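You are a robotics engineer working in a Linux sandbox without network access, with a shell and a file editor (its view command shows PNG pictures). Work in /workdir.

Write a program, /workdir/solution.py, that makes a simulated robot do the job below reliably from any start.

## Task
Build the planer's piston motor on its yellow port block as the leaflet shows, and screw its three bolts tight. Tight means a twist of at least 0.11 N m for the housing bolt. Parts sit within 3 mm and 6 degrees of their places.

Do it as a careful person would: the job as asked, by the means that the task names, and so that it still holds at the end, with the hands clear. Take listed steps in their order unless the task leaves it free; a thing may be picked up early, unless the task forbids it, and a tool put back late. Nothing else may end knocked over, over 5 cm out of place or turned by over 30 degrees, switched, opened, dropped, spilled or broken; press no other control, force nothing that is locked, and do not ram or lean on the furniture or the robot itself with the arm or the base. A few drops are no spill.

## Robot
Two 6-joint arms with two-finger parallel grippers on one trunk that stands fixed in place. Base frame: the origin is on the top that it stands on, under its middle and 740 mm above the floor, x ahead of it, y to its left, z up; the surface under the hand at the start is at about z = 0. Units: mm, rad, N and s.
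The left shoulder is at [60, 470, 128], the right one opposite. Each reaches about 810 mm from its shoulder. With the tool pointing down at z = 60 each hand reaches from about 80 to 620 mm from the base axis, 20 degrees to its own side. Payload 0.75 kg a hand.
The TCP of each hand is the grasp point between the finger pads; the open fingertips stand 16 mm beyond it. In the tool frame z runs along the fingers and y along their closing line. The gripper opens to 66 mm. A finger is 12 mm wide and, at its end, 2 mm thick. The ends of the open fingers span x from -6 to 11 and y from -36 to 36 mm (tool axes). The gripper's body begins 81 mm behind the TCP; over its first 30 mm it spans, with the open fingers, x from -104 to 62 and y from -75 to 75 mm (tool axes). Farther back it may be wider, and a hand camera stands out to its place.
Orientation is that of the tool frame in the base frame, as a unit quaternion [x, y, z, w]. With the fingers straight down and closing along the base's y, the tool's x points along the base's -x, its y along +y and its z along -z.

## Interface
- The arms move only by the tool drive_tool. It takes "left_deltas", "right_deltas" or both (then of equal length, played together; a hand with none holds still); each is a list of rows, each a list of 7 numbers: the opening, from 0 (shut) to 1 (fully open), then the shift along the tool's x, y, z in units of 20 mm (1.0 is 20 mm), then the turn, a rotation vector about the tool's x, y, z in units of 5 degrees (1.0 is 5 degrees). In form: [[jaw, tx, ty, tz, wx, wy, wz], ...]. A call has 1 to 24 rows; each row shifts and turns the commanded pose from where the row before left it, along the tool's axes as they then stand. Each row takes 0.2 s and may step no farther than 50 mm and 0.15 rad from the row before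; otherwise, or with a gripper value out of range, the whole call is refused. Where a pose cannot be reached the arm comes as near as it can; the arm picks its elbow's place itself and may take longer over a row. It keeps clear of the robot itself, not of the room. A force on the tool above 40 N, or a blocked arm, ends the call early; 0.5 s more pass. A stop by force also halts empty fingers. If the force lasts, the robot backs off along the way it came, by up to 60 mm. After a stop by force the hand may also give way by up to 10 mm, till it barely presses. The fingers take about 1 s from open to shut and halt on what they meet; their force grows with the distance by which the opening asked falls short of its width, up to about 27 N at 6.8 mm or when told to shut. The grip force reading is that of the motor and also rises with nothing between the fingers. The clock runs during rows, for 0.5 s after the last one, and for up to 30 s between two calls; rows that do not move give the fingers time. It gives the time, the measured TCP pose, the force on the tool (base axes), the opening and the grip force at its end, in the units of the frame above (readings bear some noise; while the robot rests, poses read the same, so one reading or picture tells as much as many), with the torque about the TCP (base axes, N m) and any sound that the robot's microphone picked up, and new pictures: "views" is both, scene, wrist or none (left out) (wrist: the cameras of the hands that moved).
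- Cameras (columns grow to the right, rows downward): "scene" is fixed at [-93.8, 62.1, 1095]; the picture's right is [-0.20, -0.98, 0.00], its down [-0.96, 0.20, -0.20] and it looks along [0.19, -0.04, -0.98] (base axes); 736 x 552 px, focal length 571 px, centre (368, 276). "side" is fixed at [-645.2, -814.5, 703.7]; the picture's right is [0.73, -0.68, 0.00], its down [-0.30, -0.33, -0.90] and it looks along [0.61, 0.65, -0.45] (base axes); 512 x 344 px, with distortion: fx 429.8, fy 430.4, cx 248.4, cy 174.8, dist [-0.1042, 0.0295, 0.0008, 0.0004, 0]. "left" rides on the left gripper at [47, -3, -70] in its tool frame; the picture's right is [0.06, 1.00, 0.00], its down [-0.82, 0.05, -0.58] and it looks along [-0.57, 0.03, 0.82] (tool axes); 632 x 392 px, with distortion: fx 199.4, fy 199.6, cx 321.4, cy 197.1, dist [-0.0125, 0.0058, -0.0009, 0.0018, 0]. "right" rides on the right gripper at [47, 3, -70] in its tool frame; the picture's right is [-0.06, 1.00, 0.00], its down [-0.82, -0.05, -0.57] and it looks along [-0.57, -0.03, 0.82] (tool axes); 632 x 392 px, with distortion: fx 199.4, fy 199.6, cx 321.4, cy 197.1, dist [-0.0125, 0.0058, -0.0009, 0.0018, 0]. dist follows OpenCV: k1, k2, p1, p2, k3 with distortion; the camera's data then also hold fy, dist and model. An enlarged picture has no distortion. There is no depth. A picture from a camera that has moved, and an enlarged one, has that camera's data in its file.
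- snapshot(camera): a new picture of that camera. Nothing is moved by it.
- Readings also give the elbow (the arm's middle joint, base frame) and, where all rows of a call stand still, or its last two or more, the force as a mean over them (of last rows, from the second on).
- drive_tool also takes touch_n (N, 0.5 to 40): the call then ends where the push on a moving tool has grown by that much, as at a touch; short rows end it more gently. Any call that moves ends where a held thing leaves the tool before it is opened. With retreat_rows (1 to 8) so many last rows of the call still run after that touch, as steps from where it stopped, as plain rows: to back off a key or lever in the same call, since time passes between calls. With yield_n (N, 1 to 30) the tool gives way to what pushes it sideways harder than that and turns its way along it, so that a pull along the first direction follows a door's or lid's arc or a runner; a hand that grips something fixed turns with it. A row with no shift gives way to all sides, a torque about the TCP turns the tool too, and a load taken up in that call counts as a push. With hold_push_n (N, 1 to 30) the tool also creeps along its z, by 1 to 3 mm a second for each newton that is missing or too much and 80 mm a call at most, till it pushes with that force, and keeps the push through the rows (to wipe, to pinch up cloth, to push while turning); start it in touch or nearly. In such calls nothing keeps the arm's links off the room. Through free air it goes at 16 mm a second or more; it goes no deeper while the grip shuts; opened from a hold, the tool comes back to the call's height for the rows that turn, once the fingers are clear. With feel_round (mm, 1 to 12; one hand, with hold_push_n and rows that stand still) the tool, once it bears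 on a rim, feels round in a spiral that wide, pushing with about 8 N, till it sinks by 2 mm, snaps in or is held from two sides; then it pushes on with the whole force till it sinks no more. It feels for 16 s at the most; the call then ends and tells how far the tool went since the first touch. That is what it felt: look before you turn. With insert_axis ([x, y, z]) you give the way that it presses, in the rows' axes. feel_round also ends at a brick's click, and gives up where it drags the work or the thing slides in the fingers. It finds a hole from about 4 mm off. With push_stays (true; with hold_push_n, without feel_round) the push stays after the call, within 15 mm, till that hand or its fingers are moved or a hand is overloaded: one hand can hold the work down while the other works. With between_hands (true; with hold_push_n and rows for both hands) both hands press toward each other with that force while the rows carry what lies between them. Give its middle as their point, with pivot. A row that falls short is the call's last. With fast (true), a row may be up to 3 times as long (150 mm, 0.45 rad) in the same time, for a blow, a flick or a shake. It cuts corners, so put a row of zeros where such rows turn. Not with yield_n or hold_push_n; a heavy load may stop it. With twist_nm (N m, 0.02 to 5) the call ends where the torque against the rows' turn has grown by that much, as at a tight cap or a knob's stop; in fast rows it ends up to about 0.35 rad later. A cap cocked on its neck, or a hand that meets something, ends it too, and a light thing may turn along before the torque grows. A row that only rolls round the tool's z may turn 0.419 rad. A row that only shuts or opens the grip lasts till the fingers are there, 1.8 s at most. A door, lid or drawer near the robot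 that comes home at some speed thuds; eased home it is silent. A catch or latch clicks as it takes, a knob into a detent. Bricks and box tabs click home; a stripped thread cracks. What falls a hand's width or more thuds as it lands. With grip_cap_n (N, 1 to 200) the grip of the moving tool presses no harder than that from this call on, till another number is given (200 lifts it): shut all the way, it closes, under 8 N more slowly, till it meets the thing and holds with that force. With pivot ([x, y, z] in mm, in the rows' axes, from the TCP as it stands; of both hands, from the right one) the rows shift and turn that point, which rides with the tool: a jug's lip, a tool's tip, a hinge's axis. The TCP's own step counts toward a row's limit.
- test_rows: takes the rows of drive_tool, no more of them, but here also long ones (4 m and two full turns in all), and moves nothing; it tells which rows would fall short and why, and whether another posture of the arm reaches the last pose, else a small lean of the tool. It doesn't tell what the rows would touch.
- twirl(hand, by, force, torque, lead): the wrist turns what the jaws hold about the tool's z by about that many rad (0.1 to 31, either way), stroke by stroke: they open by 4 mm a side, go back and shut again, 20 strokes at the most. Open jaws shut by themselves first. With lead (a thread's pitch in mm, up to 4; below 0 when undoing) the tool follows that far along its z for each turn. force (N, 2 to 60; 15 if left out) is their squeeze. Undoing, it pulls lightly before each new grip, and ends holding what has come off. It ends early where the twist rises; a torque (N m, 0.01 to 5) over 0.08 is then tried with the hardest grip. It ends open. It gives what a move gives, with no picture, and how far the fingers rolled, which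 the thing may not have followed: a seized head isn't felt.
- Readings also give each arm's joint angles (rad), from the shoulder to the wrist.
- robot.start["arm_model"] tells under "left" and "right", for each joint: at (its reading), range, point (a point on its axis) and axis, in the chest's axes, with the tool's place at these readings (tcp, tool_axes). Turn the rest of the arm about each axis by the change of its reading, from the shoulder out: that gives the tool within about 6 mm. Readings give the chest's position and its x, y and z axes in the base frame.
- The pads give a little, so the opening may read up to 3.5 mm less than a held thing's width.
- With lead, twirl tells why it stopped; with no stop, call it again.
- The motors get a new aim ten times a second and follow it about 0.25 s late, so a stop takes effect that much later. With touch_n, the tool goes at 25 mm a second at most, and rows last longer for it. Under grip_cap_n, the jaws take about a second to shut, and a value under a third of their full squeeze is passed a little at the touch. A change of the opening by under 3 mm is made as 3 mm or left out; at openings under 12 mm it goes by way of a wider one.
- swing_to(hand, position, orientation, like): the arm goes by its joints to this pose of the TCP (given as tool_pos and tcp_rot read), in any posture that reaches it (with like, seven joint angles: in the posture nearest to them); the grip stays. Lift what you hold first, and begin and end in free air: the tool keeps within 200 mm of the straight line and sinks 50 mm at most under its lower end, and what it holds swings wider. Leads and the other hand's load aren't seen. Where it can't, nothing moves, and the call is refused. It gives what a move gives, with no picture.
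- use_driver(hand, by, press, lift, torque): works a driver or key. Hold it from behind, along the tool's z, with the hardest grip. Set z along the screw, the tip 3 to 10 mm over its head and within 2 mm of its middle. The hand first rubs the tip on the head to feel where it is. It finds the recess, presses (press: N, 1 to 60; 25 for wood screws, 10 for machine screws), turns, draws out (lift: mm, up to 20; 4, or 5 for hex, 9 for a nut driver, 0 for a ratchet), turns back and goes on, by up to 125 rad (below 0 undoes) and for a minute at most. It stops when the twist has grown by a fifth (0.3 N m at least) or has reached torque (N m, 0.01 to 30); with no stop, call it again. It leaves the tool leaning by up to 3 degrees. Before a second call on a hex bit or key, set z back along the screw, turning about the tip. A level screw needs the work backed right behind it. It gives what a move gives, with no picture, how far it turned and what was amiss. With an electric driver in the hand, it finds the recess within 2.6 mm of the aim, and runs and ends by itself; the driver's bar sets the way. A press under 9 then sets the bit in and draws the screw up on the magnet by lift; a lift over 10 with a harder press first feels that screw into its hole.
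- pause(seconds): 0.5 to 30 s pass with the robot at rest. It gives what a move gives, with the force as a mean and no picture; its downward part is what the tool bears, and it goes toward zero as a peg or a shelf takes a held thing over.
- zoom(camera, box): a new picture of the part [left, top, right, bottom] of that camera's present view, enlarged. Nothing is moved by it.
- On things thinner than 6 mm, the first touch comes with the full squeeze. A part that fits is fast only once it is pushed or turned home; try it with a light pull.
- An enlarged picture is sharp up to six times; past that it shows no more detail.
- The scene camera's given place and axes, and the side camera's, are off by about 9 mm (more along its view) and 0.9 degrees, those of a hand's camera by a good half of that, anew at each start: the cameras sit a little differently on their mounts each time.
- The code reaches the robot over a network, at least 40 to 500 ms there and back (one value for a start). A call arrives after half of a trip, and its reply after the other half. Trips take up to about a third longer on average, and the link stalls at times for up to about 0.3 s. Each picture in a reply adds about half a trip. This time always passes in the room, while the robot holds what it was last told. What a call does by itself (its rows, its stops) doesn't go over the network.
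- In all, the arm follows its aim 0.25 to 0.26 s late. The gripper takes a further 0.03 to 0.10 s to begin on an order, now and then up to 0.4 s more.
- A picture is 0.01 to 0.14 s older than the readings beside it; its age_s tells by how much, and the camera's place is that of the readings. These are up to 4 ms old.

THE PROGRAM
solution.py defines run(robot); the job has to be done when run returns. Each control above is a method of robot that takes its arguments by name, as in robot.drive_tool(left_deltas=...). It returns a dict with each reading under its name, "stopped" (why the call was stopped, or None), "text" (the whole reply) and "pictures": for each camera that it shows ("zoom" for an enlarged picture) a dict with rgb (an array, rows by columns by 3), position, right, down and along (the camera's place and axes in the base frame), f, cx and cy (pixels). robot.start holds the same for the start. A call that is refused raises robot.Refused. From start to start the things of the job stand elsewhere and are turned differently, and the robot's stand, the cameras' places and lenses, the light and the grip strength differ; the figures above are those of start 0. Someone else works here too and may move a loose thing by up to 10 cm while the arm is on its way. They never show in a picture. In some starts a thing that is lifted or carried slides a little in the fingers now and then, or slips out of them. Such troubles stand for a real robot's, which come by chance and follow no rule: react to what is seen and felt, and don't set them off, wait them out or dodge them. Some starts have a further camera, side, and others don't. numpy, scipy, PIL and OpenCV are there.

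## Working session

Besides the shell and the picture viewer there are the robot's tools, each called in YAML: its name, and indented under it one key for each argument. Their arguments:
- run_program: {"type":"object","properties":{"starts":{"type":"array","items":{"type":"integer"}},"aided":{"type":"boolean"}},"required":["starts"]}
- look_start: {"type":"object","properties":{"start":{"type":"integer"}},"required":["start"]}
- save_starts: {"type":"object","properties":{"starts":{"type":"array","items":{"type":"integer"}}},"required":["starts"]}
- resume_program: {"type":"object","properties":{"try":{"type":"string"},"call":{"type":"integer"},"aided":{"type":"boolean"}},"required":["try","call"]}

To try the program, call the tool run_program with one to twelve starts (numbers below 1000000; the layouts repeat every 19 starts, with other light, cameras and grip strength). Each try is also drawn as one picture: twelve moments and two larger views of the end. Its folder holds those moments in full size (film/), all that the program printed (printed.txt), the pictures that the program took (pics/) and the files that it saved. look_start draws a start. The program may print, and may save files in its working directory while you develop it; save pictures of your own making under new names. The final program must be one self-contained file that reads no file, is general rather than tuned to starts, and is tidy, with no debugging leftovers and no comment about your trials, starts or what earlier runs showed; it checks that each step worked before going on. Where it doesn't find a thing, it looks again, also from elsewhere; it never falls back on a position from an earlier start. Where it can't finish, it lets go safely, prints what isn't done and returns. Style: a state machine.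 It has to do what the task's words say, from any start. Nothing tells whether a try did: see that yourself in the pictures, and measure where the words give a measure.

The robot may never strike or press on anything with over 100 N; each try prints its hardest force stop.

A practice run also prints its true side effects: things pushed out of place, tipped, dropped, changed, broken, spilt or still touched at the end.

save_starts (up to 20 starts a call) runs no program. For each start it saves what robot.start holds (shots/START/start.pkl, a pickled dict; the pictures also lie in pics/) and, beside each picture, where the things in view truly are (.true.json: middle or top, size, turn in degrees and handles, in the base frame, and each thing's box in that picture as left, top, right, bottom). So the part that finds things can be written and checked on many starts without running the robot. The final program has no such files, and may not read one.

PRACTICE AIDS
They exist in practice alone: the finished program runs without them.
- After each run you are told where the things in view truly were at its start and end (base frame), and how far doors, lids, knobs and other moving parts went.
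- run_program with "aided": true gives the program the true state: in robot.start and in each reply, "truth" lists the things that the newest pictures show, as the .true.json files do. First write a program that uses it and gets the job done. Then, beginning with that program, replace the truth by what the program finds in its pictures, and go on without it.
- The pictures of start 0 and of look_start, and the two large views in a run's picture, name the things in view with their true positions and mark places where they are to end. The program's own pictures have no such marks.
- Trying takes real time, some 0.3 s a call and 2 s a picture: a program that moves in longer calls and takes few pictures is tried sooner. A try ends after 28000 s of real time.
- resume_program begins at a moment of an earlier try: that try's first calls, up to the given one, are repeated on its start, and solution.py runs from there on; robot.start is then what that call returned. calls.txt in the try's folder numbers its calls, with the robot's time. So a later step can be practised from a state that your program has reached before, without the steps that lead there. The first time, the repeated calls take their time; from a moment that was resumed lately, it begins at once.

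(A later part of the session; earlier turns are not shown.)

```bash
cd /workdir; cat src/60_hands.py
```

```text
# ------------------------------------------------------------------------------------- handling

# For each part: the height of the fingertips above its foot, its width there, and the tool's lean.
GRIPS = {VALVE: (-1.0, 59, 0), BARREL: (24.0, 60, 0), GUIDE: (1.0, 28.5, 0), RETAINER: (-2.0, 60, 0),
         PISTON: (41.0, 13.5, 0), SHAFT: (90.0, 16, 0), THRUST: (-1.5, 59, 0),
         HOUSING: (83.0, 31, 9 * DEG), BOLT: (93.2, 13, 12 * DEG)}
# For a rod that has fallen over: where along it the fingers take it, its width there, and the light
# squeeze and the height of the bob under which it swings upright.
SIDE_GRIPS = {PISTON: (47.0, 14, 1, 140), SHAFT: (99.0, 16, 4, 40), BOLT: (89.5, 17, 1, 80)}
# Where else a fallen rod can be taken to get it out of a cramped place, and its widths there, best first.
MAKESHIFTS = {PISTON: [(26, 12), (9, 12), (47, 14)], SHAFT: [(53, 19), (72, 16), (35, 14.5), (95, 16), (8, 10)],
              BOLT: [(62, 8), (42, 8), (89.5, 17), (22, 8)]}
PAD = 1.5
TIPS = UP * TIP
CRUISE = 125.0
HOVER = 240.0
BENCH = (-20, -400, 450, 400)


def patch(xs, ys, z):
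    """Points that cover a level rectangle, at most 9 mm apart."""
    xs, ys = (np.linspace(low, high, int((high - low) / 9) + 2) for low, high in (xs, ys))
    return [(x, y, z) for x in xs for y in ys]


def hand_points(width):
    """Points on the outside of a gripper, its cameras and its wrist, in the tool frame."""
    fingers = [(x, sign * (width / 2 + out), TIP - back) for back in range(0, 80, 5) for sign in (-1, 1)
               for x in np.linspace(-2.5 - 0.35 * back, 8 + 0.25 * back, 4)
               for out in (0.1 * back, min(1.6 + 0.48 * back, 26))]
    body = patch((-28, 28), (-75, 75), -79) + patch((-104, -36), (-24, 24), -79) + patch((36, 62), (-10, 10), -66)
    wrist = [(x, y, z) for x, y in ring(42, 10) for z in (-150, -195, -240)]
    return np.array(fingers + body + wrist)


def split(area, size):
    """An area (x0, y0, x1, y1), cut into pieces no larger than `size`."""
    xs, ys = (np.linspace(area[i], area[i + 2], int((area[i + 2] - area[i]) / size) + 2) for i in (0, 1))
    return [(x0, y0, x1, y1) for x0, x1 in zip(xs, xs[1:]) for y0, y1 in zip(ys, ys[1:])]


@dataclasses.dataclass
class Hold:
    """A way to take a part at a station on its axis. The fingertips reach `past` the axis, and `aside` of it.

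    A `makeshift` hold only serves to lay the part down elsewhere.
    """

    thing: Thing
    station: float
    width: float
    heading: float
    lean: float
    awkwardness: float = 0.0
    past: float = 0.0
    aside: float = 0.0
    makeshift: bool = False

    @property
    def opening(self):
        return min(OPENING, self.width + (6 if self.makeshift else 9 if self.past else 12))

    def tool(self, above=0.0):
        point, bottom = apply(self.thing.pose, UP * self.station), self.thing.shape.bottom(self.thing.pose)
        point[2] = above + (max(point[2], bottom + 0.3) if bottom < RAIL_TOP / 2 else point[2])
        return pointing_down(point, self.heading, self.lean) @ pose((self.aside - PAD, 0, self.past - TIP))


def side_holds(thing, heading, lean, toll):
    """The ways to take a fallen rod with the fingers beside it, or a piston with them at its ends."""
    ways = [Hold(thing, *SIDE_GRIPS[thing.shape][:2], heading, lean, 30 * abs(lean) + toll, 4.5 - 3 * abs(lean))]
    for rank, (station, width) in enumerate(MAKESHIFTS[thing.shape]):
        ways += [Hold(thing, station, width, heading, lean, 30 * abs(lean) + toll + 8 * rank, past, makeshift=True)
                 for past, toll in ((2.5 - 2 * abs(lean), 80), (-0.14 * width, 130))]
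    if thing.shape is PISTON:
        ways += [Hold(thing, PISTON.height / 2, PISTON.height, heading + np.pi / 2, lean, 100 + 8 * abs(aside), 2,
                      aside, makeshift=True) for aside in (-5, -1, 3)]
    return ways


def holds(thing, headings):
    """The ways to take a thing: at one of the headings if it stands, else with the fingers beside its tilt."""
    (station, width, lean), tilt = GRIPS[thing.shape], tilt_of(thing.pose)
    if tilt < 12 * DEG:
        return [Hold(thing, station, width, heading, lean) for heading in headings]
    ways, uphill = [], azimuth_of(thing.pose)
    for heading, sign in ((uphill, 1), (uphill + np.pi, -1)):
        for lean in np.arange(-33, 34, 11) * DEG:
            slant = lean + sign * tilt
            if thing.shape in RODS and is_fallen(thing.pose):
                ways += side_holds(thing, heading, lean, 60 * (sign > 0))
            elif abs(slant) < 22 * DEG:
                ways.append(Hold(thing, station, width, heading, lean, 25 * abs(slant) + 20 * (slant < -0.2)))
    return ways


class Hands(Sight):
    """Moves the hands among the things, looks for parts and takes hold of them."""

    def __init__(self, robot):
        super().__init__(robot)
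        self.arm, self.misses = self.arms[0], []
        self.block, self.tray, self.stand = self.fixtures = [Thing(shape) for shape in (BLOCK, TRAY, STAND)]

    def frontier(self, height, thing=None):
        """How far ahead the air is free at a height. The leaflet leans back behind the work."""
        feet = [other.middle[0] + min(other.shape.radius, 60) for other in (self.block, thing) if other in self.things]
        return max(feet, default=BENCH[2] - 150) + 25 + 0.55 * height

    def crowding(self, tool, width, thing):
        """How much a hand at a thing lacks of room from all else. The fingertips need least of it."""
        local = hand_points(width)
        points, scale = apply(tool, local), np.interp(TIP - local[:, 2], [8, 50], [4, 1])
        rooms = [points[:, 2] + 2, self.frontier(points[:, 2], thing) - points[:, 0], np.hypot(*points[:, :2].T) - 30]
        rooms += [np.maximum(gaps, points[:, 2] - top) for gaps, top in self.obstacles(points, thing)]
        rooms = (scale * rooms).min(axis=1)
        return (np.maximum(10 - rooms, 0) ** 2 / 2 + 40 * np.clip(2 - rooms, 0, 4)).sum()

    def headroom(self, arm, tool):
        """The least height at which a tool pose, with the arm's load, is well above everything."""
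        points = hand_points(arm.width)
        if arm.load:
            skin = arm.load.shape.skin
            points = np.r_[points, apply(arm.grip, np.r_[skin, skin[::3] * [0.3, 0.3, 1]])]
        points = apply(tool, points)
        lifts = [top + 15 - points[gaps < 22, 2].min() for gaps, top in self.obstacles(points, arm.load)
                 if gaps.min() < 22]
        return tool[2, 3] + max(0, CRUISE - points[:, 2].min(), *lifts)

    def travel(self, arm, target):
        """Carries the tool over everything on its way, and down to the target."""
        if arm.adrift or not arm.load:
            arm.settle()
        poses = [arm.tool(joints) for joints in [arm.joints] + arm.line(arm.joints, arm.joints_for(target), 25)]
        needs = np.array([self.headroom(arm, T) for T in poses])
        heights = np.minimum(np.maximum.accumulate(needs), np.maximum.accumulate(needs[::-1])[::-1])
        arm.move(*[raised(T, height - T[2, 3]) for T, height in zip(poses, heights)], target)

    def hover(self, arm, point, height, turn=0.0, back=0.0):
        """Faces a point from a height and from `back` short of it, as nearly as the hand comfortably can."""
        heading, shoulder = arm.bearing(point) + turn, arm.chain.points[0, :2]
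        place = point[:2] - ring(back, 1, heading)[0]
        place[0] = min(place[0], self.frontier(height) - 75)
        place *= max(1, 150 / np.linalg.norm(place))
        place = shoulder + ring(np.clip(distance_across(place, shoulder), 160, 495), 1, arm.bearing(place))[0]
        self.travel(arm, pointing_down((*place, height), heading))

    def park(self, arm):
        self.hover(arm, arm.chain.points[0] + [290, 0, 0], HOVER)

    def call_arm(self, point):
        """Makes the arm on that point's side the working one, with the other out of its way."""
        arm = min(self.arms, key=lambda arm: distance_across(arm.chain.points[0], point) - 40 * (arm is self.arm))
        if arm is not self.arm:
            self.park(self.arm)
            self.arm = arm
        return arm

    def overlook(self, point, height, turn, back):
        """Brings an open hand over a point, and corrects its arm's offsets on the fixtures in view."""
        arm = self.call_arm(point)
        arm.jaw = 1.0
        self.hover(arm, point, height, turn, back)
        view = self.picture(arm)
        for fixture in self.fixtures:
            if fixture in self.things and distance_across(fixture.middle, arm.tool()[:3, 3]) < 330:
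                self.observe(arm, view, fixture)
        return arm

    def confirm(self, thing, guess, least=0.33):
        """Looks at a guess from up to three sides. Tells whether two of them show the thing."""
        votes = []
        self.suppose(thing, guess)
        for turn in (0.3, -0.9, 1.4):
            height = np.clip(thing.middle[2] + 90 + thing.shape.radius, CRUISE + 20, HOVER)
            arm = self.overlook(thing.middle, height, turn, 30)
            view = self.picture(arm, thing.corners(25))
            fit = self.match(arm, self.blotted(arm, view, thing) if is_fallen(guess) else view, thing)
            votes.append(fit.merit * min(1, fit.count / 120) > least and self.is_kind(view, thing.shape, fit.T))
            if votes[-1]:
                self.estimate.update(arm, thing, fit)
            if votes.count(votes[-1]) == 2:
                break
        self.forget(thing)
        return votes[-1]

    def rests_near(self, thing, guess):
        """Whether a thing is seen near a guess, where nothing else is. If so, it is known from now on."""
        shape = thing.shape
        if self.confirm(thing, guess) and shape.bottom(thing.pose) > -9 and not self.occupied(thing.pose, shape):
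            self.things.append(thing)
        return thing in self.things

    def comb(self, thing, area, floors, turn):
        """The likeliest poses of a thing, standing or fallen, in an area."""
        shape, ranked = thing.shape, []
        arm = self.overlook(np.reshape(area, (2, 2)).mean(axis=0), 235, turn, 35)
        view = self.blotted(arm, self.tile(arm, area, shape.radius)[0])
        camera = arm.as_camera()[0]
        for score, found in plan_search(view, camera, shape, floors, DEG * np.array(TILTS.get(shape, [0])), area, 5):
            for T in self.rests(shape, found, camera[:3, 3]) if shape in RODS else [found]:
                ends = [T, T @ pose(2 * shape.middle, DOWN)] if is_fallen(T) else [T]
                merit, T = max((self.trial(arm, view, thing, end) for end in ends), key=lambda trial: trial[0])
                if merit:
                    ranked.append((merit + score / 12, T))
        return [T for _, T in sorted(ranked, key=lambda entry: -entry[0])[:3]]

    def seek(self, thing, floors, guesses=()):
        """Looks for a thing with the hands' cameras: at the guesses, round the first, then all over the bench."""
        areas, refuted = split(BENCH, 165), []
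        searches = [(area, turn) for turn in (0, 1.3) for area in areas]
        if any(self.rests_near(thing, guess) for guess in guesses):
            return
        if guesses:
            near = apply(guesses[0], thing.shape.middle)[:2]
            searches.sort(key=lambda search: distance_across(np.reshape(search[0], (2, 2)).mean(axis=0), near)
                          + 150 * search[1])
            searches[:0] = [((*(near - 100), *(near + 100)), turn) for turn in (0, -1.3)]
        for area, turn in searches:
            for T in self.comb(thing, area, floors, turn):
                middle = apply(T, thing.shape.middle)
                if sum(np.linalg.norm(middle - place) < 11 for place in refuted) < 2 and self.rests_near(thing, T):
                    return
                refuted.append(middle)
        raise Lost("the %s is nowhere to be seen" % thing.shape.name)

    def pinch(self, arm, target, width, turn_slack=0.02):
        """Shuts the fingers at a pose. Where they meet the thing too low or too high, tries again."""
        opening = arm.jaw * OPENING
        for _ in range(3):
            arm.steer(target, TIPS, [0.8, 0.8, 1.1, 0.012, 0.012, turn_slack])
            arm.set_jaw(0)
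            excess = arm.width - width + 1
            if abs(excess) < 2.4:
                return
            arm.set_jaw(opening)
            if excess < -6:
                break
            target = raised(target, 1.5 * np.sign(excess))
        raise Trouble("the fingers missed")

    def best_hold(self, arm, thing, headings):
        """The way to take a thing that leaves the hand most room and has not failed yet, and how awkward it is."""
        def cost(hold):
            tool = hold.tool()
            repeats = sum(np.abs(twist_between(miss, tool) / [5, 5, 3, 0.1, 0.1, 0.1]).max() < 1 for miss in self.misses)
            return hold.awkwardness + self.crowding(tool, hold.opening, thing) + arm.strain(tool) + 70 * repeats
        ways = sorted(((hold, cost(hold)) for hold in holds(thing, headings)), key=lambda way: way[1])
        ways = [way for way in ways if way[1] < 700]
        if not ways:
            raise Trouble("the %s cannot be taken as it lies" % thing.shape.name)
        return next((way for way in ways[:30] if arm.clears_body(way[0].tool())), ways[0])

    def grasp(self, arm, thing, headings):
        """Takes hold of a thing, looking at it three times on the way down. Gives the hold."""
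        hold, cost = self.best_hold(arm, thing, headings)
        self.misses.append(hold.tool())
        stage = 13 if cost > 40 or is_fallen(thing.pose) else 100
        tips = apply(hold.tool(), TIPS)[2]
        depth = apply(thing.pose, thing.shape.skin)[:, 2].max() - tips
        arm.jaw = hold.opening / OPENING
        self.travel(arm, hold.tool(max(depth + 45, CRUISE - tips)))
        self.spot(arm, thing, 35, [thing.rack] if thing.rack else [])
        arm.lower(hold.tool(depth + 9), 15, stage)
        self.spot(arm, thing, 12)
        arm.steer(hold.tool(depth + 4), TIPS, [1, 1, 2.5, 0.015, 0.015, 0.02])
        arm.lower(hold.tool(1), 8, stage)
        self.spot(arm, thing, 10)
        self.pinch(arm, hold.tool(), hold.width)
        grip = inv(arm.tool()) @ thing.pose
        grip[:3, :3] = rot(np.cross(grip[:3, 2], grip[:3, 2] * [1, 0, 1])) @ grip[:3, :3]
        grip[1, 3] -= apply(grip, UP * hold.station)[1]
        arm.grip, arm.load, arm.held_width, thing.holder = grip, thing, arm.width, arm
        self.misses.pop()
        return hold

    def dangle(self, arm):
        """Lifts a fallen rod by its top with a light grip, so that it swings down between the fingers."""
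        station, _, squeeze, _ = SIDE_GRIPS[arm.load.shape]
        pivot, tool = apply(arm.grip, UP * station), arm.tool()
        lifted = pointing_down(apply(tool, pivot) + UP * (station + 15), yaw_of(tool @ pose(rotation=DOWN)))
        with arm.light_grip(squeeze):
            arm.move(lifted @ pose(-pivot), pace=5, free=False)
        self.check_swing(arm, pivot)

    def straighten(self, arm, lean):
        """Lets a held rod swing further. The hand leans the way the rod does, and bobs to help its weight."""
        station, _, squeeze, height = SIDE_GRIPS[arm.load.shape]
        pivot, bearing = apply(arm.grip, UP * station), arm.bearing(self.block.middle)
        wrist, lean = (*arm.chain.points[0, :2] + ring(290, 1, bearing)[0], 420), np.clip(slant_of(arm.grip), -lean, lean)
        self.travel(arm, pointing_down(wrist, bearing + np.pi / 2, lean) @ pose(220 * UP))
        with arm.light_grip(squeeze):
            arm.bob(height)
        self.check_swing(arm, pivot)

    def lay_down(self, arm, clearings):
        """Lays the held rod on the handiest of some level places, where it misses the tray's rows of holes."""
        rod = arm.load
        T = upright(yaw=-azimuth_of(rod.pose)) @ pose(-rod.middle) @ rod.pose
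        tools = [clearing @ upright(yaw=yaw) @ pose((0, 23, -rod.shape.bottom(T))) @ T @ inv(arm.grip)
                 for clearing in clearings for yaw in np.arange(4) * np.pi / 2]
        tool = min(tools, key=lambda tool: self.crowding(tool, arm.width + 10, rod) + arm.strain(tool)
                   + 0.1 * distance_across(tool[:3, 3], arm.chain.points[0]))
        self.travel(arm, raised(tool, 20))
        self.look(arm, [self.tray], [self.tray])
        arm.move(tool, pace=4, free=False)
        self.let_go(arm, tool @ arm.grip)

    def let_go(self, arm, T):
        """Opens the fingers, expects the load to come to rest at T, and draws the hand off."""
        thing = arm.load
        arm.relax()
        arm.set_jaw(arm.width + 10)
        arm.load = None
        self.expect(thing, T, 0.8, 2.5, 0.015, 0.4 if thing.shape is BOLT else 0.04)
        depth = apply(T, thing.shape.skin)[:, 2].max() - apply(arm.tool(), TIPS)[2]
        arm.move(raised(arm.tool(), max(depth, 5) + 30), pace=8, free=False)
```

```bash
cd /workdir; cat src/50_sight.py src/80_job.py
```

```text
# ---------------------------------------------------------------------------------------- sight

SEEN = 0.25
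LOW = 38.0


class Sight:
    """Takes pictures and keeps the estimate of where the things and the hands are."""

    def __init__(self, robot):
        self.robot, self.estimate, self.things = robot, Estimate(), []
        self.scene = SceneCamera(robot, self.estimate)
        self.arms = [Arm(robot, side, self.estimate) for side in ("left", "right")]

    def picture(self, eye, points=None, most=3.5):
        """A new view, enlarged as far as still shows all the points."""
        size = np.array(eye.lens.mask.shape[::-1], float)
        half, middle = size / 2, size / 2
        if points is not None:
            pixels = np.clip(eye.lens.project(apply(inv(eye.as_camera()[0]), points)), 0, size)
            half = half * max((np.ptp(pixels, axis=0) / size).max(), 1 / most)
            middle = np.clip((pixels.min(axis=0) + pixels.max(axis=0)) / 2, half, size - half)
        box = np.round(np.r_[middle - half, middle + half]).astype(int).tolist()
        view = View(self.robot.zoom(camera=eye.name, box=box)["pictures"]["zoom"])
        if eye is not self.scene:
            Fingers(eye.width).mask(view, eye.mount)
        return view

    def calibrate(self, arm):
        """Finds where the hand's camera sits, from the edges of the fingers. Tells whether it did."""
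        view, fingers, nominal = self.picture(arm), Fingers(arm.width), inv(arm.mount)
        view.mask[:] = 0
        lever = carried(nominal[:3, 3])
        doubt = lever @ np.diag(np.square([4, 4, 5, 0.007, 0.007, 0.007])) @ lever.T
        fits = []
        for depth in np.arange(-12, 13, 3):
            T = pose((0, 0, depth)) @ nominal
            T[:3, 3] = shift_search(view, *visible_edges(view, fingers, T), 30) @ T[:3, 3]
            fits.append(fit_edges(view, fingers, T, nominal, doubt, (), 3))
        fit = max(fits, key=lambda fit: fit.support)
        if fit.support > 0.55:
            arm.mount = inv(fit.T)
        return fit.support > 0.55

    def expect(self, thing, T, shift, rise=0.3, lean=0.002, turn=0.03):
        """Notes that a thing rests near T, within about so many mm and rad."""
        thing.place, thing.holder = T, None
        lever = carried(T[:3, :3] @ -thing.shape.middle * np.sin(tilt_of(T)))
        doubt = np.diag(np.square([shift, shift, rise, 0, 0, 0.1 * is_fallen(T)]))
        doubt += spread(T, [0, 0, 0, lean, lean, turn])
        self.estimate.reset(thing, lever @ doubt @ lever.T)
        if thing not in self.things:
            self.things.append(thing)

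    def forget(self, *things):
        self.things = [thing for thing in self.things if thing not in things]

    def screens(self, eye, thing):
        """What may hide part of a thing from a camera, as `visible_edges` takes it."""
        back = inv(eye.as_camera()[0])

        def cone(thing):
            middle, size = apply(back, thing.middle), np.hypot(thing.shape.radius, thing.shape.height / 2)
            return middle / np.linalg.norm(middle), np.arcsin(min(1, size / np.linalg.norm(middle)))

        def overlaps(a, b):
            return np.arccos(np.clip(a[0] @ b[0], -1, 1)) < a[1] + b[1]
        frame = pose(rotation=back[:3, :3]) @ pose(-thing.pose[:3, 3])
        return [(other.shape, frame @ other.pose) for other in self.things
                if other is not thing and overlaps(cone(other), cone(thing))]

    def match(self, eye, view, thing):
        T, doubt, _ = self.estimate.sighting(eye, thing)
        fit = locate(view, thing.shape, T, doubt, self.screens(eye, thing))
        if thing.shape in RODS and is_fallen(thing.pose):
            fit.merit += min(tint_merit(view, thing.shape, fit.T), 1.5 * fit.support)
        return fit

    def observe(self, eye, view, thing):
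        """Fits a thing in a view, and takes the fit into the estimate if it is good. Gives its merit."""
        fit = self.match(eye, view, thing)
        if fit.merit > SEEN:
            self.estimate.update(eye, thing, fit)
        return fit.merit

    def look(self, arm, things, focus=(), margin=10.0):
        """One picture from a hand: checks its load and places the things. Gives the merits of their fits."""
        focus = list(focus) + ([arm.load] if arm.load else [])
        view = self.picture(arm, np.vstack([thing.corners(margin) for thing in focus]))
        if arm.load:
            self.check_grip(arm, view)
        return [self.observe(arm, view, thing) for thing in things]

    def spot(self, arm, thing, margin, marks=(), least=SEEN):
        """Places a thing that has to be in view, with the help of the marks round it."""
        if self.look(arm, [*marks, thing], [thing], margin)[-1] <= least:
            raise Trouble("the %s is not where it should be" % thing.shape.name)

    def check_swing(self, arm, pivot):
        """Finds how far a rod has swung in the fingers about a point in the tool frame."""
        shape, fits = arm.load.shape, []
        view = self.picture(arm, apply(arm.tool(), [(x, y, 15 + z) for x, z in ring(shape.height, 12) for y in (-20, 20)
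                                                    if z > -1]))
        before = slant_of(arm.grip)
        for slant in np.sign(before) * np.arange(abs(before) + 8 * DEG, -50 * DEG, -8 * DEG):
            grip = pose(pivot, rot([0, before - slant, 0])) @ pose(-pivot) @ arm.grip
            axes = np.kron(np.eye(2), arm.mount[:3, :3].T) @ carried(grip[:3, 3] - pivot)
            doubt = axes @ np.diag(np.square([1.5, 0.5, 1.5, 0.008, 0.06, 0.06])) @ axes.T
            fits.append(locate(view, shape, inv(arm.mount) @ grip, doubt))
        arm.grip = arm.mount @ max(fits, key=lambda fit: (fit.merit - 0.2) * fit.count).T

    def check_grip(self, arm, view):
        """Measures how the load sits in the fingers, where it may have slid."""
        T = inv(arm.mount) @ arm.grip
        axes = np.kron(np.eye(2), arm.mount[:3, :3].T) @ carried(arm.grip[:3, 3] - [0, 0, TIP - 4])
        screens = self.screens(arm, arm.load)
        fit, slid = (locate(view, arm.load.shape, T, axes @ np.diag(np.square(sigmas)) @ axes.T, screens)
                     for sigmas in ([1, 0.5, 1.5, 0.008, 0.02, 0.03], [3, 0.5, 4, 0.008, 0.08, 0.06]))
        if slid.support > fit.support + 0.06:
            fit = slid
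        if fit.support < 0.15 or not arm.holds():
            raise Trouble("the %s is not seen in the fingers" % arm.load.shape.name)
        arm.grip = arm.mount @ fit.T

    def tile(self, eye, area, margin):
        """A view of an area (x0, y0, x1, y1), together with that area."""
        x0, y0, x1, y1 = np.add(area, [-margin, -margin, margin, margin])
        return self.picture(eye, [(x, y, z) for x in (x0, x1) for y in (y0, y1) for z in (0, 50)], 6), area

    def find_in_scene(self, tiles, shape, floor):
        """Searches the scene camera's views, each in its own area, for an upright shape. Gives (fit, first guess)."""
        camera, found = self.scene.pose, [(Fit(None), None)]
        places = [(score, T, view) for view, area in tiles
                  for score, T in plan_search(view, camera, shape, [floor], [0], area, 8)
                  if not self.occupied(T, shape)]
        for _, T, view in sorted(places, key=lambda place: -place[0])[:4]:
            seen = inv(camera) @ T
            ray, doubt = seen[:3, 3] / np.linalg.norm(seen[:3, 3]), spread(seen, [2, 2, 2, 0.015, 0.015, 0.03])
            doubt[:3, :3] += 10 ** 2 * np.outer(ray, ray)
            fit = locate(view, shape, seen, doubt)
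            if fit.support > 0.3 and self.is_kind(view, shape, fit.T):
                found.append((fit, T))
        return max(found, key=lambda entry: entry[0].support)

    def blotted(self, arm, view, but=None):
        """The view with all masked that the known things account for: their edges, and their tall solids whole."""
        back, rest = inv(arm.as_camera()[0]), copy.copy(view)
        rest.mask = view.mask.copy()
        for thing in set(self.things) - {but}:
            T = back @ thing.pose
            points = visible_edges(view, thing.shape, T)[0]
            for pixel, depth in zip(view.project(points).astype(int).tolist(), points[:, 2]):
                cv2.circle(rest.mask, pixel, int(1.5 + 1.2 * view.f / depth), 1, -1)
            for solid in thing.shape.solids:
                skin = apply(T, solid.skin())
                if thing.pose[2, 3] + solid.top > LOW and skin[:, 2].min() > 30:
                    cv2.fillConvexPoly(rest.mask, cv2.convexHull(view.project(skin).astype(np.int32)), 1)
        return rest

    def rests(self, shape, T, eye):
        """The poses, along the line of sight to T, at which a shape rests on the bench or on a low thing."""
        ray, found = eye - apply(T, shape.middle), {}
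        for floor in sorted({top for _, top in self.obstacles(T[None, :3, 3]) if top < LOW} | {0}, reverse=True):
            T = pose(ray / ray[2] * (floor - shape.bottom(T))) @ T
            tops = [top for gaps, top in self.obstacles(apply(T, [shape.middle])) if gaps[0] < 0]
            if floor in tops + [0] and floor < min(found, default=np.inf) - 6:
                found[floor] = T
        return list(found.values())

    def suppose(self, thing, T):
        """Expects a thing near a rough guess. A fallen rod lies flat where the ground under it is even."""
        shape, under = thing.shape, self.obstacles(apply(T, thing.shape.skin), thing)
        ground = np.max([np.where(gaps < 0, top, 0) for gaps, top in under] + [np.zeros(len(shape.skin))], axis=0)
        if is_fallen(T) and np.ptp(ground) < 2:
            attitude = rot(UP * azimuth_of(T)) @ rot([0, TILTS[shape][-1] * DEG, 0])
            T = pose(apply(T, shape.middle), attitude) @ pose(-shape.middle)
            self.expect(thing, raised(T, ground[0] - shape.bottom(T)), 3.5, 0.6, 0.02, 0.5)
        else:
            self.expect(thing, T, 3.5, 2 if is_fallen(T) else 4, 0.1, 0.5)

    def trial(self, arm, view, thing, guess):
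        """Fits a thing near a guess. Gives (merit, pose), with no merit where the thing cannot be."""
        self.suppose(thing, guess)
        fit = self.match(arm, view, thing)
        self.forget(thing)
        T = arm.as_camera()[0] @ fit.T
        possible = fit.merit > SEEN and thing.shape.bottom(T) > -8 and not self.occupied(T, thing.shape)
        return (fit.merit * min(1, fit.count / 120), T) if possible and self.is_kind(view, thing.shape, fit.T) else (0, T)

    def occupied(self, T, shape):
        """Whether a known thing is where this one would be."""
        middle, size = apply(T, [shape.middle]), 4 if shape is BOLT else min(shape.radius, 30)
        return any(gaps[0] < 0.3 * size and middle[0, 2] - min(size, shape.height / 2) + 3.5 < top
                   for gaps, top in self.obstacles(middle))

    def obstacles(self, points, but=None):
        return [entry for thing in self.things if thing is not but for entry in thing.clearances(points)]

    def is_kind(self, view, shape, T):
        """Whether the view shows that shape at T, and not another part with the same round outline."""
        if shape not in DISCS:
            return True
        supports = {}
        for rival, face in DISCS.items():
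            place = T @ upright(z=DISCS[shape] - face)
            supports[rival] = locate(view, rival, place, spread(place, [0.7, 0.7, 3, 0.01, 0.01, 2])).support
        return shape is next(rival for rival in DISCS if supports[rival] > 0.85 * max(supports.values()))


# ------------------------------------------------------------------------------------------ job

PATIENCE = 10


class Job(Fitter):
    """The state machine. Each state does one piece of the work, checks it, and gives the next state."""

    def __init__(self, robot):
        super().__init__(robot)
        self.rotor = Thing(ROTOR)
        self.pistons = [Thing(PISTON, self.tray) for _ in TRAY_HOLES]
        self.shaft, self.bolts = Thing(SHAFT, self.stand), [Thing(BOLT, self.stand) for _ in BOLT_HOLES]
        self.plates = [Thing(shape) for shape in (VALVE, RETAINER, THRUST)]
        self.loose = [Thing(shape) for shape in (HOUSING, BARREL, GUIDE)]
        self.steps = self.leaflet()
        self.untightened = self.steps[-len(self.bolts):]
        self.rail, self.clearings = Thing(RAIL), []

    def leaflet(self):
        """The steps in the leaflet's order."""
        block, shaft = self.block, self.shaft
        (valve, retainer, thrust), (housing, barrel, guide) = self.plates, self.loose
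        return [
            Step(valve, [Level(block, 59)], Level(block, 48), [block], 0),
            Step(barrel, [Level(block, 59)], Level(block, 53), [block]),
            Step(guide, [Level(barrel, 48)], Level(barrel, 40), [block, barrel], 0),
            Step(retainer, [Level(guide, 14)], Level(barrel, 48), [block, barrel, guide], -7),
            *[Step(piston, [Level(retainer, 4, bore), Level(barrel, 40, bore)], Level(barrel, 7, bore),
                   [block, barrel, retainer], 50) for piston, bore in zip(self.pistons, BORES)],
            Step(shaft, [Level(barrel, 48), Level(barrel, 17.6, tries=TURNS), Level(block, 59)], Level(barrel, 1.3),
                 [block, barrel, self.rotor]),
            Step(thrust, [Level(shaft, 107), Level(shaft, 61.5)], Level(barrel, 56), [block, barrel, shaft], -3),
            Step(housing, [Level(block, 114), Level(block, 89.5), Level(block, 48)], Level(block, 44), [block]),
            *[Step(bolt, [Level(housing, 80, lug, depth=10)], Level(block, 42, lug), [block, housing], 83, 3.5)
              for bolt, lug in zip(self.bolts, LUGS)]]

    @property
    def step(self):
        return (self.steps + self.untightened)[0]

    def like_steps(self):
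        """The steps still to do, from the present one on, whose parts are alike."""
        return [step for step in self.steps if step.part.shape is self.step.part.shape]

    def floors(self, thing):
        """The heights of what a thing may rest on."""
        return [0, RAIL_TOP] if thing in self.plates else [0, TRAY.height] if thing.shape in RODS else [0]

    def run(self, state):
        while state:
            try:
                state = state()
            except (Trouble, self.robot.Refused, np.linalg.LinAlgError) as trouble:
                print("Trouble:", trouble)
                state = self.after_trouble(state, trouble)

    def after_trouble(self, state, trouble):
        if state in (self.give_up, self.finish):
            return self.report
        self.step.troubles += 1
        if self.step.troubles > PATIENCE or isinstance(trouble, Lost):
            return self.give_up
        self.estimate.loosen(self.arm, np.eye(6) * 0.01 ** 2)
        return state if state in (self.survey, self.measure) else self.recover

    def survey(self):
        """Clears the scene camera's view, and finds the fixtures and the loose parts in it."""
        for arm in self.arms:
            self.park(arm)
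        whole = [self.tile(self.scene, BENCH, 25)]
        tiles = [self.tile(self.scene, area, 40) for area in split(BENCH, 300)]
        for thing in self.fixtures + self.loose[:2] + self.plates + self.loose[2:]:
            large, floor = thing.shape not in GRIPS, RAIL_TOP if thing in self.plates else 0
            self.forget(thing)
            fit, T = self.find_in_scene(whole if large else tiles, thing.shape, floor)
            if fit.support > (0.3 if large else 0.42):
                self.expect(thing, T, 40, turn=0.1)
                self.estimate.update(self.scene, thing, fit)
        return self.measure

    def measure(self):
        """Tunes both hands' cameras on the block, places the racks, and finds what is still missing."""
        self.hunt(self.block)
        for arm in self.arms[::-1]:
            self.tune(self.call_arm(arm.chain.points[0]))
            if arm is self.arms[1]:
                self.read_racks()
        for thing in self.loose + self.plates:
            self.hunt(thing)
        places = np.array([plate.middle[:2] for plate in self.plates])
        dx, dy = np.linalg.svd(places - places.mean(axis=0))[2][0]
        self.expect(self.rail, upright(*places.mean(axis=0), 0, np.arctan2(dy, dx)), 3)
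        self.clearings = [raised(self.tray.pose, TRAY.height), self.loose[1].pose]
        self.step.troubles = 0
        return self.fetch

    def hunt(self, thing):
        """Finds a thing with the hands, if the scene camera has not shown it."""
        if thing not in self.things:
            self.seek(thing, self.floors(thing))
            floor = min(self.floors(thing), key=lambda z: abs(z - thing.pose[2, 3]))
            self.expect(thing, upright(*thing.pose[:2, 3], floor, yaw_of(thing.pose)), 10, turn=0.1)

    def tune(self, arm):
        """Finds where a hand's camera sits and how its arm is bent."""
        arm.jaw = 1.0
        for height, turn in ((200, 0), (170, 1.2), (170, -1.2), (150, 0)):
            self.hover(arm, self.block.middle, height, turn)
            if self.calibrate(arm):
                break
        else:
            raise Trouble("the fingers are not seen")
        self.spot(arm, self.block, 50)
        for turn in (0.6, -0.6):
            self.hover(arm, self.block.middle, 145, turn)
            self.spot(arm, self.block, 10)

    def read_racks(self):
        """Places the tray and the stand, and sees from the side at which end of the stand the shaft is."""
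        for rack in (self.tray, self.stand):
            self.hunt(rack)
            arm = self.call_arm(rack.middle)
            for turn in (1, 0):
                self.hover(arm, rack.middle, 190, turn)
                self.spot(arm, rack, 25)
        stand = self.stand
        self.hover(arm, stand.middle, 180, wrap(yaw_of(stand.pose), np.pi) - arm.bearing(stand.middle), 100)
        self.spot(arm, stand, 25)
        view = self.picture(arm, np.r_[stand.corners(), stand.corners() + UP * 80])

        def likeness(T):
            stand.place = T
            for part, hole in zip([self.shaft] + self.bolts + self.pistons, [SHAFT_HOLE] + BOLT_HOLES + TRAY_HOLES):
                self.expect(part, part.rack.pose @ upright(*hole, 4), 0.9, 0.5, 0.02, 0.5 * (part in self.bolts) + 0.01)
            return sum(self.match(arm, view, part).merit for part in (self.shaft, self.bolts[-1]))
        likeness(max([stand.pose, stand.pose @ upright(yaw=np.pi)], key=likeness))
        for bolt in self.bolts:
            self.observe(arm, view, bolt)

    def fetch(self):
        """Takes the next part: a bolt by its flats, a plate on the rail from beside the rail."""
        step, part = self.step, self.step.part
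        headings = np.arange(0, 360, 15) * DEG
        if part.shape is BOLT:
            headings = yaw_of(part.pose) + np.arange(30, 360, 60) * DEG
        elif part in self.plates and abs(part.pose[2, 3] - RAIL_TOP) < 6:
            headings = yaw_of(self.rail.pose) + np.array([0, np.pi])
        arm = self.call_arm(part.middle)
        step.hold = self.grasp(arm, part, headings)
        step.origin, step.pickup = part.pose, arm.tool()
        self.look(arm, [])
        if part.shape in RODS and is_fallen(part.pose) and not step.hold.makeshift:
            self.dangle(arm)
            return self.hang
        arm.move(raised(arm.tool(), 40), pace=8, free=False)
        return self.shift if step.hold.makeshift else self.fit

    def shift(self):
        """Moves a fallen rod to where it can be taken by its top."""
        self.lay_down(self.arm, self.clearings)
        self.step.troubles += 1
        return self.find if self.step.troubles <= PATIENCE else self.give_up

    def hang(self):
        """Brings a rod that was taken from the side in line with the fingers."""
        for lean in (10, 15, 25, 35, 45):
            if abs(slant_of(self.arm.grip)) > 15 * DEG:
                self.straighten(self.arm, lean * DEG)
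        if abs(slant_of(self.arm.grip)) > 60 * DEG:
            raise Trouble("the %s does not swing upright" % self.step.part.shape.name)
        return self.fit

    def fit(self):
        """Sets the held part in its place, or in that of a like part where the hand has more room."""
        step, options = self.step, []
        for other in self.like_steps():
            if all(cost > 50 for cost, _, _ in options):
                options.append((*self.best_turn(other), other))
        _, turn, other = min(options, key=lambda option: option[0])
        step.swap_places(other)
        self.arm.grip = self.arm.grip @ upright(yaw=turn)
        self.insert(step)
        if step.part is self.shaft:
            self.square_up(step, self.rotor)
        self.let_go(self.arm, upright(*step.seat.position(), yaw_of(step.part.pose)))
        return self.check

    def check(self):
        """Makes sure that the part sits where it belongs."""
        step, part, retainer = self.step, self.step.part, self.plates[1]
        self.spot(self.arm, part, 20, step.marks, step.proof)
        if not self.is_seated(step):
            raise Trouble("the %s is not seated" % part.shape.name)
        if part is retainer:
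            part.place = aligned(part.pose, step.place(), RETAINER.period)
        if part.shape is PISTON and self.steps[1].part is self.shaft:
            self.forget(retainer, *self.pistons)
            self.expect(self.rotor, retainer.pose, 0.5, 0.5)
        return self.start_thread if part.shape is BOLT else self.advance

    def start_thread(self):
        """Screws a bolt a little way in, so that it pins the housing while the others are set."""
        self.screw(self.step, 1)
        return self.advance

    def advance(self):
        self.steps.pop(0).troubles = 0
        return self.fetch if self.steps else self.tighten

    def tighten(self):
        """Screws the next bolt down until it bears the twist with its head on the housing."""
        step = self.step
        if not self.screw(step, 12):
            raise Trouble("a bolt does not get tight")
        self.spot(self.arm, step.part, 10, step.marks)
        if self.height(step, step.gates[0]) > -86.5:
            raise Trouble("a bolt sticks before its head is down")
        self.untightened.pop(0)
        return self.tighten if self.untightened else self.finish

    def recover(self):
        """Draws the hand back, and goes on from what it still holds."""
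        step, arm, part = self.step, self.arm, self.step.part
        if arm.holds():
            engaged = distance_across(part.pose[:3, 3], step.seat.position()) < 30
            arm.move(raised(arm.tool(), max(10, engaged * (20 - self.height(step, step.gates[0])))), pace=8, free=False)
            if step.hold.makeshift:
                return self.shift
            return self.hang if part.shape in RODS and abs(slant_of(arm.grip)) > 25 * DEG else self.fit
        if arm.load:
            shift = (part.middle - apply(step.origin, part.shape.middle)) * [1, 1, 0]
            arm.load = None
            self.expect(part, pose(shift) @ step.origin, 3)
        if arm.jaw == 0:
            arm.set_jaw(max(arm.width, GRIPS[part.shape][1]) + 10)
        arm.move(raised(arm.tool(), self.headroom(arm, arm.tool()) - arm.tool()[2, 3] + 5), pace=12, free=False)
        if self.steps:
            return self.find
        self.expect(part, part.pose, 1, 2, 0.01, 0.5)
        return self.tighten

    def find(self):
        """Looks for the part again. A fallen one gets the handiest place, and waits for the like ones to go first."""
        step, part = self.step, self.step.part
        guesses = [part.pose]
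        if step.origin is not None and distance_across(step.origin[:3, 3], part.pose[:3, 3]) > 5:
            guesses.append(step.origin)
        if distance_across(part.middle, step.seat.position()) < 60 and self.caught(step):
            return self.check if self.is_seated(step) else self.fetch
        self.seek(part, self.floors(part), guesses)
        if is_fallen(part.pose):
            alike, shoulder = self.like_steps(), self.arm.chain.points[0]
            step.swap_places(min(alike, key=lambda other: distance_across(other.seat.position(), shoulder)))
            self.steps.insert(len(alike) - 1, self.steps.pop(0))
        return self.fetch

    def give_up(self):
        """Sets a held part down where it came from."""
        step, arm = self.step, self.arm
        if arm.holds():
            self.travel(arm, raised(step.pickup, 45))
            arm.move(step.pickup, pace=5, free=False)
            self.let_go(arm, step.origin)
        return self.finish

    def finish(self):
        self.park(self.arm)
        return self.report

    def report(self):
        if self.steps:
            print("Not fitted:", ", ".join(step.part.shape.name for step in self.steps))
        if self.untightened:
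            print("Bolts not tight:", len(self.untightened))
        else:
            print("The motor is built and its bolts are tight.")


def run(robot):
    cv2.setNumThreads(1)
    job = Job(robot)
    job.run(job.survey)
```

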